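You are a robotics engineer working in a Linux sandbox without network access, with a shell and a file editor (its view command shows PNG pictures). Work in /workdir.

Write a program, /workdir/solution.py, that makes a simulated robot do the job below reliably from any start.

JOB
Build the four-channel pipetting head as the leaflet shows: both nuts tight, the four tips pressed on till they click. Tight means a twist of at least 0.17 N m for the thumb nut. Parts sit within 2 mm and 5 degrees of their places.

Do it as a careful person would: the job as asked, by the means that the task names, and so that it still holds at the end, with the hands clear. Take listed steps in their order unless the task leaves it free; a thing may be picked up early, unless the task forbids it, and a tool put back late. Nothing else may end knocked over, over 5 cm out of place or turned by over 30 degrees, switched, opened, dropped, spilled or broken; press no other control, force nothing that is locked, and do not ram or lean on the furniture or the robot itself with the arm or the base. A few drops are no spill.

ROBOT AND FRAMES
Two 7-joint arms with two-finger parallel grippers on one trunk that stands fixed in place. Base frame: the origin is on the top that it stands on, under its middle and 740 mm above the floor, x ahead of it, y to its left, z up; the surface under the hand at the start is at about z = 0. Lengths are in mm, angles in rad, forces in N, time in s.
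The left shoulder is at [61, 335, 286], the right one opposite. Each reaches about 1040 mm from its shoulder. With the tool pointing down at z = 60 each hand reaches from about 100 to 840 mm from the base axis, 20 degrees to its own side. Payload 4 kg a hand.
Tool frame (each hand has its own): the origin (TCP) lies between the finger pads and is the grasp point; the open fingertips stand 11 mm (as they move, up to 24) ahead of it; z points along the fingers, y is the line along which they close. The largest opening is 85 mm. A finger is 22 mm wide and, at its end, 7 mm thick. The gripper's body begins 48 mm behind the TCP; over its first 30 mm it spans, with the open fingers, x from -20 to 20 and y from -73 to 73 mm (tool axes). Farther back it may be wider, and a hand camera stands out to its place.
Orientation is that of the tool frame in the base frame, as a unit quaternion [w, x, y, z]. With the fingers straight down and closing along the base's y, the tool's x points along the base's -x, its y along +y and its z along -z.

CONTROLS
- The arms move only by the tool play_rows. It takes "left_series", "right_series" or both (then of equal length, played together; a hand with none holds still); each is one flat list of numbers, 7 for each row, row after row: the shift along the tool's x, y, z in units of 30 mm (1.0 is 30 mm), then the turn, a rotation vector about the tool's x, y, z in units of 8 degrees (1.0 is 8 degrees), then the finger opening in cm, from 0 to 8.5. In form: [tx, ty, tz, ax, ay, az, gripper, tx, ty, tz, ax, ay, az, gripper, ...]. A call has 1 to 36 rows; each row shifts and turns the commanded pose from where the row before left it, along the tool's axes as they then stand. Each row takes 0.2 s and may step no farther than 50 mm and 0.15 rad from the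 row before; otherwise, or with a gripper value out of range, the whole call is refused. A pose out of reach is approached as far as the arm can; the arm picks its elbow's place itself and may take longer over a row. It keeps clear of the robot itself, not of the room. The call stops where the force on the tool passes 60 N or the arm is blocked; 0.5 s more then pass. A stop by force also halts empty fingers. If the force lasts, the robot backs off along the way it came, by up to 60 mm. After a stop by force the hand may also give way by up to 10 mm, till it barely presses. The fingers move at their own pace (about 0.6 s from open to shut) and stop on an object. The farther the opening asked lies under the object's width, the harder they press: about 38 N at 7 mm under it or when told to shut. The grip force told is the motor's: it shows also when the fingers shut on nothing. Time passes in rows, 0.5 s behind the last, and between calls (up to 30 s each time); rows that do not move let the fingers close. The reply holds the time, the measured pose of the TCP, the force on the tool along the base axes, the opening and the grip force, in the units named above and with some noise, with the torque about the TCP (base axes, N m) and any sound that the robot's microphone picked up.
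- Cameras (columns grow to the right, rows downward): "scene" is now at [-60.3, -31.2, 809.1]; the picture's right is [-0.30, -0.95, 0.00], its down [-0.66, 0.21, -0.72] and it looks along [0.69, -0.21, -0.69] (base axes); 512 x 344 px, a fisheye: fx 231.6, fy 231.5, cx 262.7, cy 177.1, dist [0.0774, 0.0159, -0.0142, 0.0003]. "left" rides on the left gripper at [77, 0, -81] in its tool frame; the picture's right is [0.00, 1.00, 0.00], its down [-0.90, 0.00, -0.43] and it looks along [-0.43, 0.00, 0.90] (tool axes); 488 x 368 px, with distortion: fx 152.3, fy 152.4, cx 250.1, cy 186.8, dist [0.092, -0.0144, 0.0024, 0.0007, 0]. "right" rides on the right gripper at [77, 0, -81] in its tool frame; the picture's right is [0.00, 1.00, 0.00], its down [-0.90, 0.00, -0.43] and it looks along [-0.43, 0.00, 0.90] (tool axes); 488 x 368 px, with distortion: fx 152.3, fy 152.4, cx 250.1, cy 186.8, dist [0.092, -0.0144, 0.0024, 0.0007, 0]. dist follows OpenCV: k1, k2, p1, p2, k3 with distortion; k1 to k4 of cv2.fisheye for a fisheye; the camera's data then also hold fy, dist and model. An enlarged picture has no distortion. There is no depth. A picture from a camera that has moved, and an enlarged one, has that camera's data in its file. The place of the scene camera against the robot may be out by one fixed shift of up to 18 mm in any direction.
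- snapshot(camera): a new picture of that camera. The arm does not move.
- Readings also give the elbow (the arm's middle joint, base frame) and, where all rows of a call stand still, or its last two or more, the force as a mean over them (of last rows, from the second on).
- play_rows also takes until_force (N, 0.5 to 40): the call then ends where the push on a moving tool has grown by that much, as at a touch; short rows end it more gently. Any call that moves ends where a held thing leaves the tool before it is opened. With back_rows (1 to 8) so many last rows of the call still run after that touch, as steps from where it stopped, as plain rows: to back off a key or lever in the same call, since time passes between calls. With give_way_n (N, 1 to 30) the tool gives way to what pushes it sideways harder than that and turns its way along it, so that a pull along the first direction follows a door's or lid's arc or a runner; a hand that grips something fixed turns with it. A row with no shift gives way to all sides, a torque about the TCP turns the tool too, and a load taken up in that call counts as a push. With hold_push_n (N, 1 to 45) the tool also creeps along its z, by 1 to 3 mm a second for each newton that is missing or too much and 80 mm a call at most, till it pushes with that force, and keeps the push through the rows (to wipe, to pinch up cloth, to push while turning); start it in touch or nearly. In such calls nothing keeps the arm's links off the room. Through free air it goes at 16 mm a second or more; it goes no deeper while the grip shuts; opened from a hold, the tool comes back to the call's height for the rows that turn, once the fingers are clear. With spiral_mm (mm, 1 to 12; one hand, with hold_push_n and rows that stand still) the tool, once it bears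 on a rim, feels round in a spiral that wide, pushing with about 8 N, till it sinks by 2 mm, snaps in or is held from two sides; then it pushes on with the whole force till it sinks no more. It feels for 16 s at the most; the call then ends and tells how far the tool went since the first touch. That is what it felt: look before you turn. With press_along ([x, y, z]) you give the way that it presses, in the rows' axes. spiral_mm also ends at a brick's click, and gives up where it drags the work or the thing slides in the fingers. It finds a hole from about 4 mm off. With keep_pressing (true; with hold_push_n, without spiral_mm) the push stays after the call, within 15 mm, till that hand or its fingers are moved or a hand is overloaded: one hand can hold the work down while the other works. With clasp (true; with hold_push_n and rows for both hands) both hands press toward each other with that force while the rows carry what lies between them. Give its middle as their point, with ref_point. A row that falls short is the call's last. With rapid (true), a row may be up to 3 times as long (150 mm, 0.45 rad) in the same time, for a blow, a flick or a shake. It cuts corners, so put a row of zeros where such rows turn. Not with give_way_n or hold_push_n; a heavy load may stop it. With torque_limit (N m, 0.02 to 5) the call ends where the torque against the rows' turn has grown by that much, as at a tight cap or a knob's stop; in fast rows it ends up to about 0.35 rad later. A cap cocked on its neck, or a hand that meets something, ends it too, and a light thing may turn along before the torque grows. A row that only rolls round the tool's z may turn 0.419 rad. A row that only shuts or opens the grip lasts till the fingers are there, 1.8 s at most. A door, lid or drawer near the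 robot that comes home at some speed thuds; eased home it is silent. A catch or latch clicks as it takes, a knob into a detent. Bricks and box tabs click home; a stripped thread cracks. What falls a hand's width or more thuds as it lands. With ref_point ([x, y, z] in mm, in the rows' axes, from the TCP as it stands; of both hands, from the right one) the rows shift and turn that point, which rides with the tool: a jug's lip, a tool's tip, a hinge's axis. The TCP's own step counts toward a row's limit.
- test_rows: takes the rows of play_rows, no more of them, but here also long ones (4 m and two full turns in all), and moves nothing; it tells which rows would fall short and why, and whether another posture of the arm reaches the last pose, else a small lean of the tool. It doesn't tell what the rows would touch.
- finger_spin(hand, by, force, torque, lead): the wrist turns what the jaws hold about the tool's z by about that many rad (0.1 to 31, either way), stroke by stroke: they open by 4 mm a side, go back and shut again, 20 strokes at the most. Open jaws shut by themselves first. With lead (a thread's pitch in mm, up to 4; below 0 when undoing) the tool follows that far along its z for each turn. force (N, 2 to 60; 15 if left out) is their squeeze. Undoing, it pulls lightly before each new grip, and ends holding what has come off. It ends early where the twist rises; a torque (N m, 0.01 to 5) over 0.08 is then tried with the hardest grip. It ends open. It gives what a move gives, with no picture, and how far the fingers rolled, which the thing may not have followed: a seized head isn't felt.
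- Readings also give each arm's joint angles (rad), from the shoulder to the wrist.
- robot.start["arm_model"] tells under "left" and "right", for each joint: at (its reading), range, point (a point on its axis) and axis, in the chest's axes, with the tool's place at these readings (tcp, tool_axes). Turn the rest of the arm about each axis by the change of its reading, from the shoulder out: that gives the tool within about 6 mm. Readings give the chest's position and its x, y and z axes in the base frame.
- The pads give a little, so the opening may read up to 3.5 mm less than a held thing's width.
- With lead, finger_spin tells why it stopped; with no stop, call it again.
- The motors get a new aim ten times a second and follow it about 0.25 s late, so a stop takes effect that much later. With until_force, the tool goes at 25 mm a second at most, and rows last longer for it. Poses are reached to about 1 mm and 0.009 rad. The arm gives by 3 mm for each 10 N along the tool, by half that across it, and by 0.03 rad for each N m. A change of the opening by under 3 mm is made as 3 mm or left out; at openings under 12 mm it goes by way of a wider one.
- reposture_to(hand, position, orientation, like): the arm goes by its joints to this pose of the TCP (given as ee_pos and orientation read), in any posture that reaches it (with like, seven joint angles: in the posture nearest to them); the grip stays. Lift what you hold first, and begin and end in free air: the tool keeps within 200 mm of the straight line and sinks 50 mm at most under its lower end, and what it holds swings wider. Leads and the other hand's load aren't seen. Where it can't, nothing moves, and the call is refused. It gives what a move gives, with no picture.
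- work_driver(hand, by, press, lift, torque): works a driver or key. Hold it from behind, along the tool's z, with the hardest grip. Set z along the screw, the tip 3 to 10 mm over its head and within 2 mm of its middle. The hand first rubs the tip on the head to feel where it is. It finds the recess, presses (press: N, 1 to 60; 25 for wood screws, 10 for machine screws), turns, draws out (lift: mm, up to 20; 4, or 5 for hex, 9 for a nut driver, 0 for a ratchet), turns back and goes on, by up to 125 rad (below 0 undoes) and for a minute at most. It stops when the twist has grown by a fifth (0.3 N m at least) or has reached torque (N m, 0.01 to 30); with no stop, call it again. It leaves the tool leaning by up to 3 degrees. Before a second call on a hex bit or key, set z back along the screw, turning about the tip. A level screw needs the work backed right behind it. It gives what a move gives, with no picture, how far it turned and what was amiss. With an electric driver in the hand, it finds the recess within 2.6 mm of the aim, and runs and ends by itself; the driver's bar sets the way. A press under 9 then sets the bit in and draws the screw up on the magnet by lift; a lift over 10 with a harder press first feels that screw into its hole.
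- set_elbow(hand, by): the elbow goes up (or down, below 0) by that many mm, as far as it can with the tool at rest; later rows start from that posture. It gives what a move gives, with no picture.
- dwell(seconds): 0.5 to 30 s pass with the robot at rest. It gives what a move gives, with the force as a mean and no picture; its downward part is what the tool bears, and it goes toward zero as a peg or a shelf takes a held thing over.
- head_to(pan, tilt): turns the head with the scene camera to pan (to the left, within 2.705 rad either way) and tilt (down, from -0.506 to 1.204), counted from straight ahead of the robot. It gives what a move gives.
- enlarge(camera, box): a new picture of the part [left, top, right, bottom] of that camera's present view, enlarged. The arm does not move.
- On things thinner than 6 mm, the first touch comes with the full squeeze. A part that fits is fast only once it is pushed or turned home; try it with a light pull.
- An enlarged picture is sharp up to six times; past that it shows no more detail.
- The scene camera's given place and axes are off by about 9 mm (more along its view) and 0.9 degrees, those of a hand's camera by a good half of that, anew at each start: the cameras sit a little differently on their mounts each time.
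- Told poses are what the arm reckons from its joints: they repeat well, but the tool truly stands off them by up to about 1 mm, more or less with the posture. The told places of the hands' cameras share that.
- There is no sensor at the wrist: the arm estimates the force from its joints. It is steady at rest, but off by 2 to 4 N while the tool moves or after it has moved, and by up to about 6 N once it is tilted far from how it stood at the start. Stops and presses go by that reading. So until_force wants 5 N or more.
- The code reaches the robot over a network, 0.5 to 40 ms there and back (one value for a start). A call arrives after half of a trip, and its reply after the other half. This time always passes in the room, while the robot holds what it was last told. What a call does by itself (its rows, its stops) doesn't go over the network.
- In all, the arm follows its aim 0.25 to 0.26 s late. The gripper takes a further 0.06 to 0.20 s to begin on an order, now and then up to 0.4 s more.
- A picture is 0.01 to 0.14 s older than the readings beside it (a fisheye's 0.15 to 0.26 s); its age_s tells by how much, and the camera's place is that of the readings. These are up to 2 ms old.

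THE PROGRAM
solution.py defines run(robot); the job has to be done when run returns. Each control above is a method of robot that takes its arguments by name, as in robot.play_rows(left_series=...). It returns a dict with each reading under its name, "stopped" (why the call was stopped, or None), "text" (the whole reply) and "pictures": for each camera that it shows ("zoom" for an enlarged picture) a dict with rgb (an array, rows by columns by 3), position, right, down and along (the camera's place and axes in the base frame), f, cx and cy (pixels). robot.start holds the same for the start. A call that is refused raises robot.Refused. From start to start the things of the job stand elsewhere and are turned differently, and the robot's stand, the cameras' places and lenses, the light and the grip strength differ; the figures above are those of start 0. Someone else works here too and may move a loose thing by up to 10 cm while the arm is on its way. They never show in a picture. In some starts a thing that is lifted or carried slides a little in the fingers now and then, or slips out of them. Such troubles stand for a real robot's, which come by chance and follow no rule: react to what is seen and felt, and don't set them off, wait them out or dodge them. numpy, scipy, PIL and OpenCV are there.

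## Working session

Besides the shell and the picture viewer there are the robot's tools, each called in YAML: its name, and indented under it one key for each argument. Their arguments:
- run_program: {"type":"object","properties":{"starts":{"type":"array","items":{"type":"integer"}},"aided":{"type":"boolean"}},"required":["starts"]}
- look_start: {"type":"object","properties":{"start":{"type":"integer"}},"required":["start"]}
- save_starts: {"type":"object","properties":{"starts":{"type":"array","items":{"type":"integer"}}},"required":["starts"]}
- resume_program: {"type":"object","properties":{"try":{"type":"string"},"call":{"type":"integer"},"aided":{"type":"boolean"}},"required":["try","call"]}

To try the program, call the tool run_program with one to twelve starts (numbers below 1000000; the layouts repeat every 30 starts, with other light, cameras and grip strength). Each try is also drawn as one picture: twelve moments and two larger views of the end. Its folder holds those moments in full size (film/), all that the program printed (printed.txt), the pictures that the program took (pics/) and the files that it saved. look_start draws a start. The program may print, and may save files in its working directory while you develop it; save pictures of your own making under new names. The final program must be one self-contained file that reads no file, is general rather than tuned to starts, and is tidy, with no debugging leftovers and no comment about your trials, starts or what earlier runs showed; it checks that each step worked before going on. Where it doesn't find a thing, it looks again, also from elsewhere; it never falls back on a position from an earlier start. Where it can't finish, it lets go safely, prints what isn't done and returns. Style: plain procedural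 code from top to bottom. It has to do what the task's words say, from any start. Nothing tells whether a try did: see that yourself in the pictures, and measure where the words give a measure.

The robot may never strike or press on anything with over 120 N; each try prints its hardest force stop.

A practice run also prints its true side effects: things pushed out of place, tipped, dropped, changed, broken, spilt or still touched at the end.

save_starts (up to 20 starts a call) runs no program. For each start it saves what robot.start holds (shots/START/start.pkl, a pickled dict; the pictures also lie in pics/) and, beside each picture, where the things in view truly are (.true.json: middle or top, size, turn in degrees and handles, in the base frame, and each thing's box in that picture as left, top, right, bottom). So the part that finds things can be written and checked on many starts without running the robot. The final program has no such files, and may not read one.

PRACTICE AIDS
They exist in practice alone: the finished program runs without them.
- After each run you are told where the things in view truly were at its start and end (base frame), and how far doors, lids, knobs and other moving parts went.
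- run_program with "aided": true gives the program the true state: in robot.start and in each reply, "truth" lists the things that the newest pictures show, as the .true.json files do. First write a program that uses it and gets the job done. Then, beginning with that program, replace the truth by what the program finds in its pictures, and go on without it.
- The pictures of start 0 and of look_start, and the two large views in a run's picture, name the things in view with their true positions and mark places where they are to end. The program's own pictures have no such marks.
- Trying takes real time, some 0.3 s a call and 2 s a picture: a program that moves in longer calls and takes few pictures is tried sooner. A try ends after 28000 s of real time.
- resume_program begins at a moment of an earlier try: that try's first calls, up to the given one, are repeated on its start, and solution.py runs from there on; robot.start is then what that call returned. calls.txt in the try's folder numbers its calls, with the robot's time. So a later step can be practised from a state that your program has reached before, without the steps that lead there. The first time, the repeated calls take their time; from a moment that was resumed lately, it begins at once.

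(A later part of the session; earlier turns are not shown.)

```bash
cd /workdir && ls && wc -l src/*.py dev/*.py && cat dev/b.sh && cat src/a_head.py src/b_motion.py
```

```text
dbg
dev
log.txt
old
pics
runs
shots
solution.py
src
start0
   198 src/a_head.py
   272 src/b_motion.py
   336 src/c_vision.py
   126 src/d_survey.py
   149 src/e_plan.py
   264 src/f_handle.py
   175 src/g_run.py
    31 dev/calbase.py
    14 dev/dbg.py
    29 dev/e1.py
    23 dev/e2.py
    40 dev/e3.py
    13 dev/e4.py
    10 dev/e5.py
     7 dev/e6.py
    19 dev/e7.py
     5 dev/ed.py
    66 dev/meas.py
    14 dev/mont.py
    21 dev/mos.py
    23 dev/off.py
    17 dev/ortho.py
    43 dev/t1.py
    29 dev/t2.py
    24 dev/t3.py
    31 dev/t4.py
    48 dev/t5.py
    24 dev/t6.py
    80 dev/t7.py
    19 dev/t8.py
    21 dev/t9.py
    56 dev/tlib.py
    43 dev/xlib.py
   131 dev/z_log.py
  2401 total
#!/bin/bash
cat "$@" > /workdir/solution.py
"""Builds the four-channel pipetting head.

The scene camera finds the things, each hand's camera is calibrated on the head's foot, and then every part is
looked at from near by, gripped, checked in the hand, put in its place by feel and checked there.
Lengths are in mm, angles in rad, and poses are 4 x 4 matrices in the robot's base frame.
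"""
from contextlib import suppress
from functools import lru_cache
from itertools import product
from types import SimpleNamespace

import cv2
import numpy as np
from scipy.spatial.transform import Rotation

HANDS = ("left", "right")
SIDE = {"left": 1, "right": -1}
UP = np.array([0.0, 0.0, 1.0])
SHOULDER = {hand: np.array([60.0, 330.0 * SIDE[hand], 286.0]) for hand in HANDS}
UPPER_ARM, FOREARM, WRIST_TO_TCP = 421.0, 314.0, 310.0

# The leaflet's steps: each kind of part, its places along the head's foot and the height at which it sits there.
CHANNELS = (-40.5, -13.5, 13.5, 40.5)
STUDS = (-78.0, 78.0)
PLACES = {"piston": CHANNELS, "guide": (0.0,), "ring": CHANNELS, "cylinder": CHANNELS, "clamp": (0.0,), "nut": STUDS,
          "tip": CHANNELS}
SEAT = {"piston": 20.0, "guide": 62.0, "ring": 70.0, "cylinder": 79.0, "clamp": 120.0, "nut": 128.0, "tip": 128.0}
MOUTH = {"piston": 30.0, "guide": 141.5, "ring": 103.0, "cylinder": 103.0, "clamp": 142.5, "nut": 141.5, "tip": 142.5}
NAME = {"piston": "piston", "guide": "guide plate", "ring": "seal ring", "cylinder": "cylinder", "clamp": "clamp plate",
        "nut": "thumb nut", "tip": "tip"}
FIRST_TOUCH = {"nut": 5.3, "tip": 3.7}
THREAD_PITCH, NUT_TORQUE, LAST_TORQUE = 1.0, 0.2, 0.28

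# Where the pads may press on a part: its width there, the lowest and highest height, and heights to aim at.
GRIP = {"piston": (8.0, 22, 80, (66,)), "ring": (15.4, 0, 9, (4.5,)), "cylinder": (16.0, 0, 41, (30, 20)),
        "nut": (24.0, 4, 14, (9,)), "tip": (11.2, 16, 48, (34,)), "guide": (30.0, 0, 8, (4,)), "clamp": (30.0, 0, 8, (4,))}
SPARE, HOVER, MOST_LEAN = 10.0, 45.0, 0.55

# Round parts as (radius, height) outlines, from the foot outward, up and in again.
PROFILE = {
    "piston": [(0, 0), (7, 0), (7, 16), (4, 16), (4, 80.5), (2.6, 83), (0, 83)],
    "ring": [(4.3, 0.8), (5, 0), (7.6, 0), (7.6, 9), (5, 9), (4.3, 8.2)],
    "cylinder": [(0, 32), (4.3, 32), (4.3, 1), (5.3, 0), (8, 0), (8, 41), (4.4, 41), (4.4, 55.5), (3, 63.3), (0, 63.3)],
    "nut": [(3, 0.9), (3.9, 0), (8, 0), (8, 4), (11.9, 4), (11.9, 14), (3.1, 14)],
    "tip": [(0, 16), (4.7, 16), (4.7, 0), (6.2, 0), (6.2, 16), (5.6, 16), (4.9, 42), (0.8, 84), (0, 84)],
}
PLATE_HOLES = {"guide": (5.6, 6.0), "clamp": (5.4, 3.8)}
RACK_PLACES = [(x, y) for x in (-63, -21, 21, 63) for y in (-25, 25)]
IN_RACK = {"piston": 4.0, "tip": 12.0}
ON_STAND = 14.0
TABLE_REACH = (560.0, 365.0)

# The room that things take, as rounded prisms: middle x and y, half length, half width, corner radius, foot, top.
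SOLIDS = {
    "piston": [(0, 0, 0, 0, 7, 0, 16), (0, 0, 0, 0, 4, 16, 83)],
    "ring": [(0, 0, 0, 0, 7.6, 0, 9)],
    "cylinder": [(0, 0, 0, 0, 8, 0, 41), (0, 0, 0, 0, 4.4, 41, 63.3)],
    "nut": [(0, 0, 0, 0, 12, 0, 14)],
    "tip": [(0, 0, 0, 0, 6.2, 0, 16), (0, 0, 0, 0, 5.4, 16, 50), (0, 0, 0, 0, 3, 50, 84)],
    "guide": [(0, 0, 92, 15, 0, 0, 8)],
    "clamp": [(0, 0, 92, 15, 0, 0, 8)],
    "base": [(0, 0, 115, 40, 0, 0, 8), (0, 0, 92, 18, 0, 8, 30), *[(x, 0, 0, 0, 6.3, 30, 62) for x in STUDS],
             *[(x, 0, 0, 0, 4.4, 62, 141.5) for x in STUDS]],
    "rack": [(0, 0, 90, 50, 0, 0, 12), *[(x, y, 0, 0, 3.5, 12, 24) for x, y in RACK_PLACES]],
    "stand": [(-60, 0, 5, 53, 0, 0, 14), (60, 0, 5, 53, 0, 0, 14), (0, 0, 60, 10, 0, 0, 6)],
    "leaflet": [(0, 148.5, 212, 150, 0, -120, 0)],
    "wall": [(0, 150, 700, 150, 0, 0, 900)],
    "table": [(0, 0, 1500, 1500, 0, -100, 0)],
    "robot": [(0, 0, 0, 0, 55, 0, 45), (0, 0, 0, 0, 30, 45, 330), (2, 0, 72, 22, 4, 105, 142),
              (60, 330, 0, 0, 52, 0, 345), (60, -330, 0, 0, 52, 0, 345)],
}
SUPPORTS = ("table", "base", "rack", "stand")

# Colours against the table's: ranges of log(red / green), log(blue / green) and log(brightness).
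SLATE = ((-0.25, 0.1), (0.06, 0.32), (-3, 0.15))
TINT = {
    "piston": [((-0.2, 0.25), (-0.3, 0.25), (-3, 3))],
    "cylinder": [((-0.15, 0.25), (-0.35, 0.06), (-1.3, 3)), ((-0.15, 0.2), (-0.3, 0.2), (-0.1, 3))],
    "ring": [((0.35, 3), (-0.5, 0.4), (-3, 3))],
    "nut": [((-0.25, 0.6), (-3, -0.33), (-3, 3)), ((-0.25, 0.2), (-3, 0.05), (0.4, 3))],
    "tip": [((-3, -0.18), (0.25, 3), (-3, 3))],
    "guide": [((-3, -0.3), (-3, 0.05), (-3, 3))],
    "clamp": [((-0.2, 0.15), (0.0, 0.32), (-3, -0.4))],
    "base": [SLATE],
    "rack": [SLATE],
    "leaflet": [((-0.15, 0.1), (0.0, 0.2), (0.0, 3))],
    "wall": [((0.0, 0.3), (-0.4, -0.08), (-3, 0.1))],
}


class Trouble(Exception):
    """A step went wrong; the job may try it again."""


# ---------------------------------------------------------------- geometry

def frame(position=(0, 0, 0), turn=(0, 0, 0)):
    pose = np.eye(4)
    pose[:3, :3] = Rotation.from_rotvec(turn).as_matrix()
    pose[:3, 3] = position
    return pose


def spin(angle):
    return frame(turn=(0, 0, angle))


def inverse(pose):
    back = np.eye(4)
    back[:3, :3] = pose[:3, :3].T
    back[:3, 3] = -pose[:3, 3] @ pose[:3, :3]
    return back


def apply(pose, points):
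    return np.asarray(points, float) @ pose[:3, :3].T + pose[:3, 3]


def shifted(pose, by):
    moved = np.array(pose)
    moved[..., :3, 3] += by
    return moved


def turn_of(pose):
    return Rotation.from_matrix(pose[:3, :3]).as_rotvec()


def size_of(vectors):
    return np.linalg.norm(vectors, axis=-1)


def unit(vectors):
    return vectors / (size_of(vectors)[..., None] + 1e-12)


def heading(vector):
    return np.arctan2(vector[1], vector[0])


def tilt_of(pose):
    return np.arccos(np.clip(pose[..., 2, 2], -1, 1))


def blend(start, end, share):
    pose = start @ frame(turn=share * turn_of(inverse(start) @ end))
    pose[:3, 3] = start[:3, 3] + share * (end[:3, 3] - start[:3, 3])
    return pose


def height_of(kind):
    return max(solid[6] for solid in SOLIDS[kind])


def middle_of(kind, pose):
    return apply(pose, height_of(kind) / 2 * UP)


@lru_cache(None)
def rim_of(solid, shrink=1.0):
    """Points round the foot and round the top of a solid."""
    x, y, length, width, radius, foot, top = solid
    angle = np.arange(16) * np.pi / 8
    out = np.column_stack([np.cos(angle), np.sin(angle)])
    flat = [x, y] + shrink * (out / np.abs(out).max(axis=1, keepdims=True) * [length, width] + out * radius)
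    return np.vstack([np.column_stack([flat, np.full(16, z)]) for z in (foot, top)])


def lowest_point(kind, pose):
    return apply(pose, np.vstack([rim_of(solid) for solid in SOLIDS[kind]]))[:, 2].min()


def right_way_up(kind, pose):
    """Of the two poses of a ring, which is the same at both ends, the one that points up."""
    return pose @ frame(height_of(kind) * UP, (np.pi, 0, 0)) if kind == "ring" and pose[2, 2] < 0 else pose


def add_thing(job, kind, pose, seen_by=None):
    """Notes a thing. A loose one is noted with the camera that saw it, a fixed or mounted one without."""
    thing = SimpleNamespace(kind=kind, pose=right_way_up(kind, pose), seen_by=seen_by, solids=SOLIDS[kind])
    job.things.append(thing)
    return thing


def lose(job, thing):
    """Strikes a thing off the list, and notes where to look for it first."""
    job.things = [other for other in job.things if other is not thing]
    job.lost_at = thing.pose[:3, 3]


def things_of(job, kind):
    return [thing for thing in job.things if thing.kind == kind]


def loose(job, kind):
    return [thing for thing in things_of(job, kind) if thing.seen_by]


# ---------------------------------------------------------------- the arms and the room they need

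def arm_shape(hand, position, pointing):
    """With the elbow up: the way from the shoulder to the wrist, and the forearm's direction."""
    reach = position - WRIST_TO_TCP * pointing - SHOULDER[hand]
    span = size_of(reach)
    bend = np.arccos(np.clip((span ** 2 - UPPER_ARM ** 2 - FOREARM ** 2) / (2 * UPPER_ARM * FOREARM), -1, 1))
    slope = np.arccos(reach[..., 2] / span) + np.arctan2(UPPER_ARM * np.sin(bend), FOREARM + UPPER_ARM * np.cos(bend))
    return reach, unit(reach * [1, 1, 0]) * np.sin(slope)[..., None] + UP * np.cos(slope)[..., None]


def roll_of(hand, poses):
    """The last joint's angle: 0 where the camera is on the outside of the wrist's bend."""
    forearm = arm_shape(hand, poses[..., :3, 3], poses[..., :3, 2])[1]
    return np.arctan2((forearm * poses[..., :3, 1]).sum(-1), (forearm * poses[..., :3, 0]).sum(-1))


def tool_pose(hand, position, roll, pointing=-UP):
    position, pointing = np.array(position, float), unit(np.array(pointing, float))
    aside = unit(np.cross(pointing, arm_shape(hand, position, pointing)[1]))
    pose = np.eye(4)
    pose[:3] = np.column_stack([np.cross(aside, pointing), aside, pointing, position])
    return pose @ spin(-roll)


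def strain(hand, poses):
    """How near the poses lie to the arm's limits: 0 where it is at ease, 1 or more where it cannot go."""
    pointing = poses[..., :3, 2]
    reach, forearm = arm_shape(hand, poses[..., :3, 3], pointing)
    kink = np.arccos(np.clip((forearm * pointing).sum(-1), -1, 1))
    twist = np.arccos(np.clip((unit(np.cross(forearm, pointing)) * unit(np.cross(UP, reach))).sum(-1), -1, 1))
    return np.max([0 * kink, (320 - size_of(reach)) / 65, (size_of(reach) - 620) / 100, (220 - size_of(reach[..., :2])) / 120,
                   (kink - 1.7) / 0.28, (0.6 - kink) / 0.35, (twist - 1.0) / 0.9,
                   (np.abs(roll_of(hand, poses)) - 1.7) / 1.0], axis=0)


def fingertip(opening):
    return np.interp(opening, (16, 30, 45, 85), (24.2, 23.4, 22, 11))


@lru_cache(None)
def gripper_balls(opening):
    """The gripper and the wrist as balls (x, y, z, radius) in the tool frame."""
    inner, tip = opening / 2, fingertip(opening - 10)
    finger = [(x, inner + 3.2, z, 3.2) for x in (-7.8, -2.6, 2.6, 7.8) for z in np.linspace(tip - 3.2, -10, 6)]
    finger += [(x, inner + y, tip, 0) for x in (-11, 11) for y in (0, 6.5)]
    finger += [(x, inner + 13, z, 0) for x in (-8, 8) for z in np.linspace(tip - 7, -19, 6)]
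    finger += [(0, inner + 6.5, z, 6.5) for z in np.linspace(tip - 12, -19, 4)]
    finger += [(0, inner + 6, -32, 15), (0, inner + 19, -32, 15), (0, inner + 22, -52, 20), (0, 50, -70, 21),
               (0, 25, -67, 20), (0, 20, -90, 27), (63, 30, -153, 23)]
    middle = [(0, 0, -67, 20), (0, 0, -120, 43), (0, 0, -155, 45), (-40, 0, -100, 23), (82, 0, -98, 25), (55, 0, -115, 20),
              (63, 0, -153, 23), *[(0, 0, z, 55) for z in (-200, -245, -290, -325)]]
    return np.vstack([finger, np.array(finger) * [1, -1, 1, 1], middle])


def part_balls(kind, hold):
    """A held part as balls in the tool frame."""
    if kind not in PROFILE:
        balls = np.array([(x, y, 4, 4) for x in np.linspace(-88, 88, 23) for y in (-11, 11)])
    else:
        balls = np.array([(0, 0, z, radius) for *_, radius, foot, top in SOLIDS[kind] for z in np.linspace(foot, top, 4)])
        balls[:, 2] = np.clip(balls[:, 2], balls[:, 3], height_of(kind) - balls[:, 3])
    return np.column_stack([apply(hold, balls[:, :3]), balls[:, 3]])


def arm_links(job, hand):
    """An arm as it stands, as things."""
    tool = measured(job, hand)
    joints = [SHOULDER[hand], np.array(job.reading[hand + "_elbow"]), apply(tool, -WRIST_TO_TCP * UP), tool[:3, 3]]
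    links = []
    for start, end, radius in zip(joints, joints[1:], (65, 55, 80)):
        along = unit(end - start)
        pose = frame(start, unit(np.cross(UP, along)) * np.arccos(np.clip(along[2], -1, 1)))
        links.append(SimpleNamespace(kind="robot", pose=pose, seen_by=None,
                                     solids=[(0, 0, 0, 0, radius, -30, size_of(end - start) + 30)]))
    return links


def gaps(things, poses, balls, most=30.0):
    """For each solid of the things near by and each pose of the balls, the least gap between them."""
    points = (np.einsum("nij,kj->nki", poses[:, :3, :3], balls[:, :3]) + poses[:, None, :3, 3]).reshape(-1, 3)
    radii = np.tile(balls[:, 3], len(poses))
    low, high = points.T - radii - most, points.T + radii + most
    least = [np.full(len(poses), most)]
    for thing in things:
        doubt = 25.0 if thing.kind == "wall" else 1.5 if thing.seen_by else 0.0
        corners = apply(thing.pose, np.vstack([rim_of(solid) for solid in thing.solids]))
        within = (low < corners.max(axis=0)[:, None] + doubt) & (high > corners.min(axis=0)[:, None] - doubt)
        near = np.flatnonzero(within[0] & within[1] & within[2])
        local = apply(inverse(thing.pose), points[near])
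        for x, y, length, width, radius, foot, top in thing.solids if len(near) else ():
            over = np.abs(local[:, :2] - [x, y]) - [length, width]
            side = size_of(np.maximum(over, 0)) + np.minimum(over.max(axis=1), 0) - radius - doubt
            end = np.maximum(foot - local[:, 2], local[:, 2] - top)
            gap = np.full(len(points), most)
            gap[near] = np.hypot(np.maximum(side, 0), np.maximum(end, 0)) + np.minimum(np.maximum(side, end), 0) - radii[near]
            least.append(gap.reshape(len(poses), len(balls)).min(axis=1))
    return np.array(least)


def room_at(things, points, most=30.0):
    """How far each point lies from the nearest of the things."""
    return gaps(things, shifted(np.tile(np.eye(4), (len(points), 1, 1)), points), np.zeros((1, 4)), most).min(axis=0)


# ---------------------------------------------------------------- moving the hands

def measured(job, hand):
    w, x, y, z = job.reading[hand + "_orientation"]
    return frame(job.reading[hand + "_ee_pos"], Rotation.from_quat([x, y, z, w]).as_rotvec())


def series(job, hand, path):
    rows, at = [], job.aim[hand]
    for pose in path:
        step = inverse(at) @ pose
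        rows += [*(step[:3, 3] / 30), *(turn_of(step) / np.radians(8)), job.opening[hand] / 10]
        at = pose
    return {hand + "_series": [float(value) for value in rows]}


def play(job, hand, path, rest=0, **options):
    """Plays a row for each pose, then still rows. Tells why the robot stopped, or None."""
    path = list(path) + [path[-1] if len(path) else job.aim[hand]] * rest
    for first in range(0, len(path), 36):
        part = path[first:first + 36]
        job.reading = job.robot.play_rows(**series(job, hand, part), **options)
        job.aim[hand] = part[-1]
        if job.reading["stopped"] or options.keys() & {"hold_push_n", "give_way_n"}:
            job.aim[hand] = measured(job, hand)
            return job.reading["stopped"]
    return None


def steps(start, end, step):
    """Poses along a straight way, in even steps."""
    count = int(np.ceil(max(size_of(end[:3, 3] - start[:3, 3]) / step, size_of(turn_of(inverse(start) @ end)) / 0.05, 0.1)))
    return [blend(start, end, (index + 1) / count) for index in range(count)]


def swing(hand, start, end, step=36.0, turn=0.11):
    """Poses along a straight way, gently begun and ended, on which the last joint turns evenly."""
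    first, last = [np.array([*pose[:3, 3], *pose[:3, 2], roll_of(hand, pose)]) for pose in (start, end)]
    shares = np.linspace(0, 1, 13)
    marks = [tool_pose(hand, at[:3], at[6], at[3:6]) for at in first + shares[:, None] * (last - first)]
    effort = np.cumsum([0] + [max(size_of(move[:3, 3]) / step, size_of(turn_of(move)) / turn, 1e-3)
                              for move in (inverse(one) @ other for one, other in zip(marks, marks[1:]))])
    paces = np.cumsum([0.4, *[1] * int(effort[-1]), 0.6, *[0.25] * int(effort[-1] > 0.5)])
    shares = np.interp(paces / paces[-1] * effort[-1], effort, shares)
    return [tool_pose(hand, at[:3], at[6], at[3:6]) for at in first + shares[:, None] * (last - first)]


def move(job, hand, path, rest=0):
    """Goes along a path through free air and checks that the hand has arrived."""
    stopped = play(job, hand, path, rest)
    for _ in range(3):
        off = inverse(path[-1]) @ measured(job, hand)
        if not stopped and size_of(off[:3, 3]) < 3 and size_of(turn_of(off)) < 0.03:
            job.aim[hand] = blend(path[-1], measured(job, hand), 0.4 if rest else 0.0)
            return
        stopped = stopped or play(job, hand, [], 3)
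    job.aim[hand] = measured(job, hand)
    raise Trouble(f"the {hand} hand did not get to {np.round(path[-1][:3, 3])} ({stopped or 'out of reach'})")


def feel_toward(job, hand, goal, force, step=3.0):
    """Goes slowly toward the goal till it touches something. Tells how far short of it the hand has stayed."""
    if size_of(goal[:3, 3] - job.aim[hand][:3, 3]) > 0.2:
        play(job, hand, steps(job.aim[hand], goal, step), until_force=force)
    return size_of(goal[:3, 3] - measured(job, hand)[:3, 3])


def set_fingers(job, hand, opening):
    job.opening[hand] = opening
    play(job, hand, [], 3)
    return job.reading[hand + "_opening"]


def other_hand(hand):
    return HANDS[1 - HANDS.index(hand)]


def route(job, hand, start, goal):
    """The lowest way that goes up, across and down with room to spare, or None. A long way also stays over
    whatever part may stand unnoticed on the table; the way from the parking pose leads by the ready pose."""
    if start[2, 3] > 600:
        path = route(job, hand, job.ready[hand], goal)
        return path and swing(hand, start, job.ready[hand]) + path
    balls = gripper_balls(job.opening[hand])
    if job.held and job.held.hand == hand:
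        balls = np.vstack([balls, part_balls(job.held.kind, job.held.hold)])
    things = job.things + arm_links(job, other_hand(hand))
    lowest = min(start[2, 3], goal[2, 3])
    if size_of((goal - start)[:2, 3]) > 110:
        lowest = max(lowest, 90 + (balls[:, 2] + balls[:, 3]).max())
    for height in range(int(lowest), 470, 20):
        corners = [start, *[shifted(pose, max(0, height - pose[2, 3]) * UP) for pose in (start, goal)], goal]
        across = np.array([corners[1], *swing(hand, corners[1], corners[2], 12.0, 0.07)])
        share = np.minimum(np.arange(len(across)), np.arange(len(across))[::-1])
        if strain(hand, across).max() < 1.08 and np.all(gaps(things, across, balls) > np.minimum(4 + 3 * share, 20)):
            upright = [gaps(things, np.array([low, *steps(low, high, 8.0)]), balls).min(axis=0)
                       for low, high in ((start, corners[1]), (goal, corners[2]))]
            if all(gap.min() > min(1.0, gap[0] - 1.0) for gap in upright):
                return [pose for one, other in zip(corners, corners[1:]) if not np.allclose(one, other, atol=1e-3)
                        for pose in swing(hand, one, other)] or [goal]
    return None


def can_follow(job, hand, way):
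    """Whether the hand can get to the first pose and straight on to the others; the robot is asked for the sake
    of its joints and of its own body."""
    park(job, other_hand(hand))
    path = route(job, hand, job.aim[hand], way[0])
    if path is None:
        return False
    path += [pose for ends in zip(way, way[1:]) for pose in steps(*ends, 15.0)]
    marks = path[::-1][::int(np.ceil(len(path) / 36))][::-1]
    try:
        return "would fall short" not in job.robot.test_rows(**series(job, hand, marks))["text"]
    except job.robot.Refused:
        return True


def elbow_drift(job, hand):
    """How far the elbow stands aside of the upright plane through the shoulder and the wrist."""
    tool = measured(job, hand)
    aside = unit(np.cross(UP, arm_shape(hand, tool[:3, 3], tool[:3, 2])[0]))
    return abs((job.reading[hand + "_elbow"] - SHOULDER[hand]) @ aside)


def is_parked(job, hand):
    return size_of(job.aim[hand][:3, 3] - job.parking[hand][:3, 3]) < 20


def travel(job, hand, goal, rest=3):
    if goal is not job.ready[hand]:
        park(job, other_hand(hand))
    if elbow_drift(job, hand) > 130 and not is_parked(job, hand):
        job.reading = job.robot.set_elbow(hand=hand, by=200)
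        job.aim[hand] = measured(job, hand)
    path = route(job, hand, job.aim[hand], goal)
    if path is None:
        raise Trouble(f"the {hand} hand has no free way to {np.round(goal[:3, 3])}")
    move(job, hand, path, rest)


def unwind(job, hand, goal):
    """Takes an arm by its joints to a pose in free air, into the posture that has the elbow up."""
    x, y, z, w = Rotation.from_matrix(goal[:3, :3]).as_quat()
    like = [-float(heading(goal[:3, 3] - SHOULDER[hand])), 0, 0, 1.4, 0, 1.3, 0]
    job.reading = job.robot.reposture_to(hand=hand, position=goal[:3, 3].tolist(), like=like,
                                         orientation=[float(part) for part in (w, x, y, z)])
    job.aim[hand] = measured(job, hand)


def park(job, hand):
    if not is_parked(job, hand):
        travel(job, hand, job.ready[hand], 0)
        unwind(job, hand, job.parking[hand])


def raise_the_arms(job):
    """Parks both arms high over the table, each toward where its hand began, since no wall stands that way."""
    bearings = {hand: heading(job.aim[hand][:3, 3] - SHOULDER[hand]) for hand in HANDS}
    crowding = max(0, bearings["right"] - bearings["left"] - 0.8) / 2
    for hand in HANDS:
        around = frame(SHOULDER[hand] * [1, 1, 0], (bearings[hand] + SIDE[hand] * crowding) * UP)
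        job.parking[hand] = tool_pose(hand, apply(around, (460, 0, 810)), 0, around[:3, :3] @ (1, 0, -0.3))
        job.ready[hand] = tool_pose(hand, apply(around, (330, 0, 380)), 0)
        move(job, hand, steps(job.aim[hand], shifted(job.aim[hand], max(1, 380 - job.aim[hand][2, 3]) * UP), 20))
        unwind(job, hand, job.ready[hand])
        move(job, hand, swing(hand, job.aim[hand], job.parking[hand]))
```

```bash
cd /workdir && cat src/c_vision.py
```

```text
# ---------------------------------------------------------------- pictures

def make_view(rgb, camera, told, f, centre):
    """A pinhole picture; told is the camera's pose as the robot reckons it, stress the extra weight of level edges."""
    light = cv2.GaussianBlur(np.log(rgb.astype(np.float32) + 12), (0, 0), 0.8)
    return SimpleNamespace(rgb=rgb, light=light, camera=camera, told=told, f=f, centre=np.array(centre, float),
                           hidden=np.zeros(rgb.shape[:2], np.uint8), maps={}, masked={}, stress=0.0)


def told_pose(picture):
    pose = np.eye(4)
    pose[:3] = np.transpose([picture[key] for key in ("right", "down", "along", "position")])
    return frame(pose[:3, 3], turn_of(pose))


def camera_pose(job, view):
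    return view.told @ job.correction[view.camera]


def project(job, view, points):
    local = apply(inverse(camera_pose(job, view)), points)
    return local[..., :2] / np.maximum(local[..., 2:], 1.0) * view.f + view.centre


def point_seen(job, view, pixel, height):
    """The point at this height that a pixel shows."""
    camera = camera_pose(job, view)
    ray = camera[:3, :3] @ [*(pixel - view.centre), view.f]
    return camera[:3, 3] + ray * (height - camera[2, 3]) / ray[2]


def pixel_size(job, view, point):
    return max(apply(inverse(camera_pose(job, view)), point)[2], 20.0) / view.f


def lens_matrix(f, fy, centre):
    return np.array([[f, 0, centre[0]], [0, fy, centre[1]], [0, 0, 1]])


def look_at(job, camera, point, width):
    """An enlarged picture, about so many mm wide around the point."""
    lens = job.lens[camera]
    eye = told_pose(lens) if camera == "scene" else measured(job, camera) @ job.mount[camera] @ job.correction[camera]
    local = np.maximum(apply(inverse(eye), point), [-np.inf, -np.inf, 20.0])
    model = cv2.fisheye if lens.get("model") == "fisheye" else cv2
    pixel = model.projectPoints(local.reshape(1, 1, 3), np.zeros(3), np.zeros(3),
                                lens_matrix(lens["f"], lens.get("fy", lens["f"]), (lens["cx"], lens["cy"])),
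                                np.array(lens.get("dist", [0] * 4), float))[0].ravel()
    size = np.array(lens["rgb"].shape[1::-1])
    half = np.clip(width / 2 * lens["f"] / size_of(local), size[0] / 14, size[1] / 2 - 1)
    pixel = np.clip(pixel, half, size - half)
    box = [float(edge) for edge in (*(pixel - half), *(pixel + half))]
    job.reading = job.robot.enlarge(camera=camera, box=box)
    picture = job.reading["pictures"]["zoom"]
    told = told_pose(picture)
    if camera in HANDS:  # The hand moves by its own readings, so its camera is placed by them too.
        told[:3, 3] = job.reading[camera + "_ee_pos"] - told[:3, :3] @ inverse(job.mount[camera])[:3, 3]
    return make_view(picture["rgb"], camera, told, picture["f"], (picture["cx"], picture["cy"]))


def stitch(tiles):
    """Joins the scene camera's pictures into one that looks straight down on the table."""
    told = frame(tiles[0].told[:3, 3], np.pi * unit(np.array([1.0, -1.0, 0.0])))
    scale, size = 0.75, (1840, 1200)
    f, centre = told[2, 3] / scale, (np.array([690, 820]) - told[1::-1, 3]) / scale
    total, weight = np.zeros((*size[::-1], 3), np.float32), np.full(size[::-1], 1e-6, np.float32)
    for tile in tiles:
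        warp = lens_matrix(f, f, centre) @ (inverse(told) @ tile.told)[:3, :3] @ np.linalg.inv(
            lens_matrix(tile.f, tile.f, tile.centre))
        share = cv2.warpPerspective(np.outer(*map(np.bartlett, tile.rgb.shape[:2])).astype(np.float32) ** 2, warp, size)
        total += share[..., None] * cv2.warpPerspective(tile.rgb, warp, size, None, cv2.INTER_CUBIC, cv2.BORDER_REPLICATE)
        weight += share
    return make_view((total / weight[..., None]).round().astype(np.uint8), "scene", told, f, centre)


def overview(job):
    for hand in HANDS:
        park(job, hand)
    return stitch([look_at(job, "scene", (x, y, 0), 370) for x in (50, 350, 650) for y in (-560, -290, 0, 290, 560)])


def note_table_colour(job, views):
    """The table fills most of these pictures, and is lighter than most of what else they show."""
    colours = np.vstack([view.light[::4, ::4].reshape(-1, 3) for view in views])
    ranked = colours[np.argsort(colours.sum(axis=1))]
    job.table_colour[views[0].camera] = np.median(ranked[int(0.45 * len(ranked)):int(0.85 * len(ranked))], axis=0)


def hide(job, view, thing):
    """Takes a known thing out of the picture. What lies flat stays in it, since parts may stand on it, and so
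    does the leaflet's lower end, since they may show against it."""
    for solid in [(0, 175, 212, 125, 0, -120, 0)] if thing.kind == "leaflet" else thing.solids:
        points = np.linspace(*np.split(apply(thing.pose, rim_of(solid)), 2), 12).reshape(-1, 3)
        points = points[apply(inverse(camera_pose(job, view)), points)[:, 2] > 30]
        if len(points) and (thing.kind not in SUPPORTS or solid[6] > 30):
            hull = cv2.convexHull(project(job, view, points).astype(np.int32))
            cv2.fillConvexPoly(view.hidden, hull, 1)
            cv2.polylines(view.hidden, [hull], True, 1, 5)
    view.masked = {}


# ---------------------------------------------------------------- outlines
# An outline is an array of rows (point, tangent, shade). Shade 1 means that the picture is darker to the tangent's
# left, seen from above; 0 that either side may be.

def circle(centre, radius, gap, shade=0):
    count = max(4, int(2 * np.pi * radius / gap))
    angle = np.arange(count) * 2 * np.pi / count
    cos, sin, zero = np.cos(angle), np.sin(angle), np.zeros(count)
    return np.column_stack([centre + radius * np.column_stack([cos, sin, zero]), -sin, cos, zero, zero + shade])


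def segment(start, end, gap, shade=0):
    start, end = np.array(start, float), np.array(end, float)
    count = max(1, int(size_of(end - start) / gap))
    points = start + (np.arange(count)[:, None] + 0.5) / count * (end - start)
    return np.column_stack([points, np.tile([*unit(end - start), shade], (count, 1))])


def slab_outline(length, width, low, high, eye, gap, shade=0):
    """The top edges of a slab and the foot of each side that faces the eye."""
    edges = []
    for x, y in ((1, 0), (0, 1), (-1, 0), (0, -1)):
        middle = np.array([x * length, y * width, 0]) / 2
        half = np.array([-y * (length - 9), x * (width - 9), 0]) / 2
        facing = (eye - middle) @ [x, y, 0] > 0
        if facing and low is not None:
            edges.append(segment(middle - half + low * UP, middle + half + low * UP, gap, shade))
        edges.append(segment(middle - half + high * UP, middle + half + high * UP, gap, 0 if facing else shade))
    return np.vstack(edges)


@lru_cache(None)
def section_of(kind):
    """Where a round part is solid, by height and radius in tenths of a mm."""
    section = np.zeros((900, 130), np.uint8)
    cv2.fillPoly(section, [np.round(np.array(PROFILE[kind]) * 10).astype(np.int32) + [0, 10]], 1)
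    section = cv2.copyMakeBorder(section, 0, 0, 2, 0, cv2.BORDER_REFLECT)
    return cv2.erode(section, np.ones((3, 3), np.uint8))[:, 2:]


def round_outline(kind, eye, gap):
    """The rims and flanks of a round part that the eye can see."""
    profile = np.array(PROFILE[kind], float)
    edges = []
    for before, here, after in zip(np.roll(profile, 1, 0), profile, np.roll(profile, -1, 0)):
        if here[0] > 0 and unit(here - before) @ unit(after - here) < 0.9:
            edges.append(circle(here[1] * UP, here[0], gap))
        wide, rise = after - here
        if rise > 2:
            cosine = (here[0] + wide / rise * (eye[2] - here[1])) / max(np.hypot(*eye[:2]), 1e-6)
            for sign in (-1, 1) * bool(abs(cosine) < 1):
                angle = heading(eye) + sign * np.arccos(cosine)
                out = np.array([np.cos(angle), np.sin(angle), 0])
                steep = size_of(unit(eye - here[1] * UP)[:2])
                edges.append(segment(here[0] * out + here[1] * UP, after[0] * out + after[1] * UP, gap / max(steep, 0.2)))
    edges = np.vstack(edges)
    rays = edges[:, None, :3] + unit(eye - edges[:, None, :3]) * np.geomspace(0.4, 90, 36)[:, None]
    across = np.clip(np.hypot(rays[..., 0], rays[..., 1]) * 10 + 0.5, 0, 129).astype(int)
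    along = np.clip(rays[..., 2] * 10 + 10.5, 0, 899).astype(int)
    return edges[~section_of(kind)[along, across].any(axis=1)]


def outline(kind, eye, gap):
    """What an eye at this place, in the thing's own frame, sees of it."""
    if kind in PROFILE:
        return round_outline(kind, eye, gap)
    if kind in PLATE_HOLES:
        channel, stud = PLATE_HOLES[kind]
        holes = [circle([x, 0, 8], stud if x in STUDS else channel, gap) for x in CHANNELS + STUDS]
        return np.vstack([slab_outline(184, 30, 0, 8, eye, 2 * gap), *holes])
    if kind == "rack":
        return slab_outline(180, 100, 0, 12, eye, 2 * gap, 1)
    if kind == "leaflet":
        corners = [(-211, 150, 0), (-211, 0, 0), (211, 0, 0), (211, 150, 0)]
        return np.vstack([segment(start, end, 2 * gap) for start, end in zip(corners, corners[1:])])
    if kind == "wall":
        return segment((-600, 0, 0), (600, 0, 0), 3 * gap)
    holes = [circle([x, 0, 30], 7.95, gap, 1) for x in CHANNELS]
    return np.vstack([slab_outline(229.7, 79.7, 0, 6.7, eye, 2 * gap, 1), slab_outline(184, 36, None, 30, eye, 2 * gap), *holes])


def placed_outline(job, view, kind, pose, pixels=3.0):
    """The outline in the base frame, with points some pixels apart, and the unit normals in the picture."""
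    eye = apply(inverse(pose), camera_pose(job, view)[:3, 3])
    edges = outline(kind, eye, max(0.5, pixels * pixel_size(job, view, pose[:3, 3])))
    cells = project(job, view, apply(pose, edges[:, :3])) // (0.8 * pixels)
    edges = edges[np.unique(cells @ [1, 1e5], return_index=True)[1]]
    points = apply(pose, edges[:, :3])
    along = unit(project(job, view, points + 0.01 * edges[:, 3:6] @ pose[:3, :3].T) - project(job, view, points))
    return points, along[:, ::-1] * [-1, 1], edges[:, 6]


@lru_cache(None)
def body_points(kind):
    """Points at which a thing shows its own colour."""
    if kind == "wall":
        return np.array([(x, 0, 40) for x in range(-600, 601, 50)])
    if kind in PROFILE:
        return np.vstack([rim_of(solid, 0.7)[::2] for solid in SOLIDS[kind][:2]])
    return rim_of(SOLIDS[kind][0], 0.85)[16:]


# ---------------------------------------------------------------- matching outlines to pictures

def picture_map(job, view, name, blur):
    """The edges of a picture, as (cos, sin) of twice their angle, its open parts, or those with a kind's colour."""
    if name == "edges" and name not in view.maps:
        dx = cv2.Sobel(view.light, cv2.CV_32F, 1, 0, scale=1 / 8)
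        dy = cv2.Sobel(view.light, cv2.CV_32F, 0, 1, scale=1 / 8)
        xx, yy, xy = (dx * dx).sum(2), (dy * dy).sum(2), (dx * dy).sum(2)
        view.maps[name] = np.dstack([xx - yy, 2 * xy]) / (xx + yy + 6 * np.median(xx + yy) + 0.012 ** 2)[..., None]
    if name == "open":
        view.maps[name] = np.ones(view.hidden.shape, np.float32)
    if name not in view.maps:
        red, green, blue = cv2.split(view.light - job.table_colour[view.camera])
        colour = red - green, blue - green, (red + green + blue) / 3
        view.maps[name] = np.max([np.min([np.minimum(value - low, high - value) for value, (low, high) in zip(colour, ranges)],
                                         axis=0) for ranges in TINT[name]], axis=0).clip(-0.04, 0.04) / 0.08 + 0.5
    if (name, blur) not in view.masked:
        shown = view.maps[name].copy()
        shown[view.hidden > 0] = 0
        shown = cv2.GaussianBlur(shown, (0, 0), blur)
        shown[[0, -1]] = shown[:, [0, -1]] = 0
        view.masked[name, blur] = shown
    return view.masked[name, blur]


def sample(job, view, name, blur, points):
    shown = picture_map(job, view, name, blur)
    pixels = np.rint(project(job, view, points)).astype(int)
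    return shown[pixels[..., 1].clip(0, shown.shape[0] - 1), pixels[..., 0].clip(0, shown.shape[1] - 1)]


def scores(job, views, kind, pose, shifts=np.zeros((1, 3)), blur=1.0):
    """How well the pictures show the thing, by its edges and its colour, from 0 to 1, for each shift of the pose."""
    total = 0.0
    for view in views:
        points, normals, _ = placed_outline(job, view, kind, pose, 1.5 + 1.5 * blur)
        double = np.column_stack([normals[:, 0] ** 2 - normals[:, 1] ** 2, 2 * normals[:, 0] * normals[:, 1]])
        weights = 1 + view.stress * normals[:, 1:] ** 2
        edges = np.einsum("spk,pk->s", sample(job, view, "edges", blur, points + shifts[:, None]), double * weights / weights.sum())
        tint = sample(job, view, kind, blur, apply(pose, body_points(kind)) + shifts[:, None]).mean(axis=1)
        shown = np.maximum(sample(job, view, "open", blur, points[::3] + shifts[:, None]).mean(axis=1), 0.7)
        total += edges / shown * (0.3 + 0.7 * np.minimum(1.3 * tint / shown, 1))
    return total / len(views)


def search(job, views, kind, poses, reach, count=1, axes=((1, 0, 0), (0, 1, 0)), pitch=None):
    """The best few of the poses, each shifted within reach along the axes, as (score, pose)."""
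    size = min(pixel_size(job, view, poses[0][:3, 3]) for view in views)
    pitch = pitch or max(size, reach / 14)
    marks = np.arange(-np.ceil(reach / pitch), np.ceil(reach / pitch) + 1) * pitch
    shifts = np.array(list(product(marks, repeat=len(axes)))) @ np.array(axes, float)
    shifts = shifts[size_of(shifts) <= reach + pitch / 2]
    found = []
    for pose in poses:
        merit = scores(job, views, kind, pose, shifts, float(max(1, round(0.6 * pitch / size))))
        for _ in range(min(count, 3)):
            found.append((float(merit.max()), shifted(pose, shifts[merit.argmax()])))
            merit[size_of(shifts - shifts[merit.argmax()]) < 4 * pitch] = 0
    return best_first(found)[:count]


def nearest_edges(view, pixels, normals, shade, reach):
    """How far along each normal the picture's edge lies, in pixels, and how much that is to be trusted."""
    marks = np.arange(-reach - 1, reach + 1.01, 0.5)
    strip = 0
    for aside in (-1.5, 0, 1.5):
        spots = (pixels + aside * normals[:, ::-1] * [1, -1])[:, None] + marks[:, None] * normals[:, None]
        strip = strip + cv2.remap(view.light, spots.astype(np.float32), None, cv2.INTER_CUBIC, None, cv2.BORDER_REPLICATE) / 3
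    change = strip[:, 2:] - strip[:, :-2]
    strength = np.where(shade[:, None] * change.sum(axis=2) < 0, 0, size_of(change))
    left, middle, right = strength[:, :-2], strength[:, 1:-1], strength[:, 2:]
    merit = np.where((middle > left) & (middle >= right), np.sqrt(middle) * np.exp(-0.85 * (marks[2:-2] / reach) ** 2), 0)
    pick = np.arange(len(pixels)), merit.argmax(axis=1)
    offset = marks[2:-2][pick[1]] + (left - right)[pick] / np.minimum((left - 2 * middle + right)[pick], -1e-9) / 4
    inside = np.all((pixels > 3) & (pixels < np.array(view.hidden.shape[::-1]) - 4), axis=1)
    inside[inside] = view.hidden[tuple(pixels[inside].astype(int).T[::-1])] == 0
    trust = inside * (merit[pick] > 0) * (middle[pick] > 0.02) * np.minimum(middle[pick] / 0.08, 1)
    return np.where(trust > 0, offset, 0), trust


def fit(job, views, kind, pose, free, reaches=(5, 3, 2, 2), calibrate=False):
    """Fits the pose to the pictures' edges and gives (score, pose). free lists the twists (shift, turn about the
    thing's middle) allowed, each as long as it is likely to be. With calibrate, the camera's own place is fitted too."""
    free = np.array(free, float).reshape(-1, 6)
    mount = np.diag([8, 8, 8, 0.012, 0.012, 0.012]) if calibrate else np.zeros((0, 6))
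    total = np.zeros(len(free) + len(mount))
    for reach in reaches:
        slopes, offsets, trusts = [], [], []
        pivot = middle_of(kind, pose) if kind in PLACES else pose[:3, 3]
        for view in views:
            points, normals, shade = placed_outline(job, view, kind, pose)
            pixels = project(job, view, points)
            offset, trust = nearest_edges(view, pixels, normals, shade, reach)
            camera = camera_pose(job, view)
            flows = [twist[:3] + np.cross(twist[3:], points - pivot) for twist in free]
            flows += [-camera[:3, :3] @ twist[:3] - np.cross(camera[:3, :3] @ twist[3:], points - camera[:3, 3])
                      for twist in mount]
            slopes.append(((project(job, view, points + 1e-3 * np.array(flows)) - pixels) * normals).sum(axis=2).T / 1e-3)
            offsets.append(offset)
            trusts.append(trust)
        slope, offset, trust = np.vstack(slopes), np.concatenate(offsets), np.concatenate(trusts)
        change = np.zeros(len(total))
        for _ in range(8):
            weight = trust / (1 + ((offset - slope @ change) / max(0.6, reach / 4)) ** 2)
            change = np.linalg.solve(slope.T @ (slope * weight[:, None]) + 4 * np.eye(len(total)),
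                                     slope.T @ (weight * offset) - 4 * total)
        total += change
        twist = change[:len(free)] @ free
        pose = frame(pivot + twist[:3], twist[3:]) @ shifted(pose, -pivot)
        if calibrate:
            twist = change[len(free):] @ mount
            job.correction[views[0].camera] = job.correction[views[0].camera] @ frame(twist[:3], twist[3:])
    return float(scores(job, views, kind, pose)[0]), pose


def twists(shifts=(), turns=()):
    return [[*shift, 0, 0, 0] for shift in shifts] + [[0, 0, 0, *turn] for turn in turns]


SLIDE = twists([(5, 0, 0), (0, 5, 0)])
SLIDE_AND_TURN = SLIDE + twists(turns=[(0, 0, 0.1)])
SLIDE_AND_RISE = SLIDE + twists([(0, 0, 5)])
ANY_WAY = twists(5 * np.eye(3), 0.2 * np.eye(3))


def best_first(entries):
    return sorted(entries, key=lambda entry: -entry[0])


def best_of(entries):
    return max(entries, key=lambda entry: entry[0], default=(0.0, None))
```

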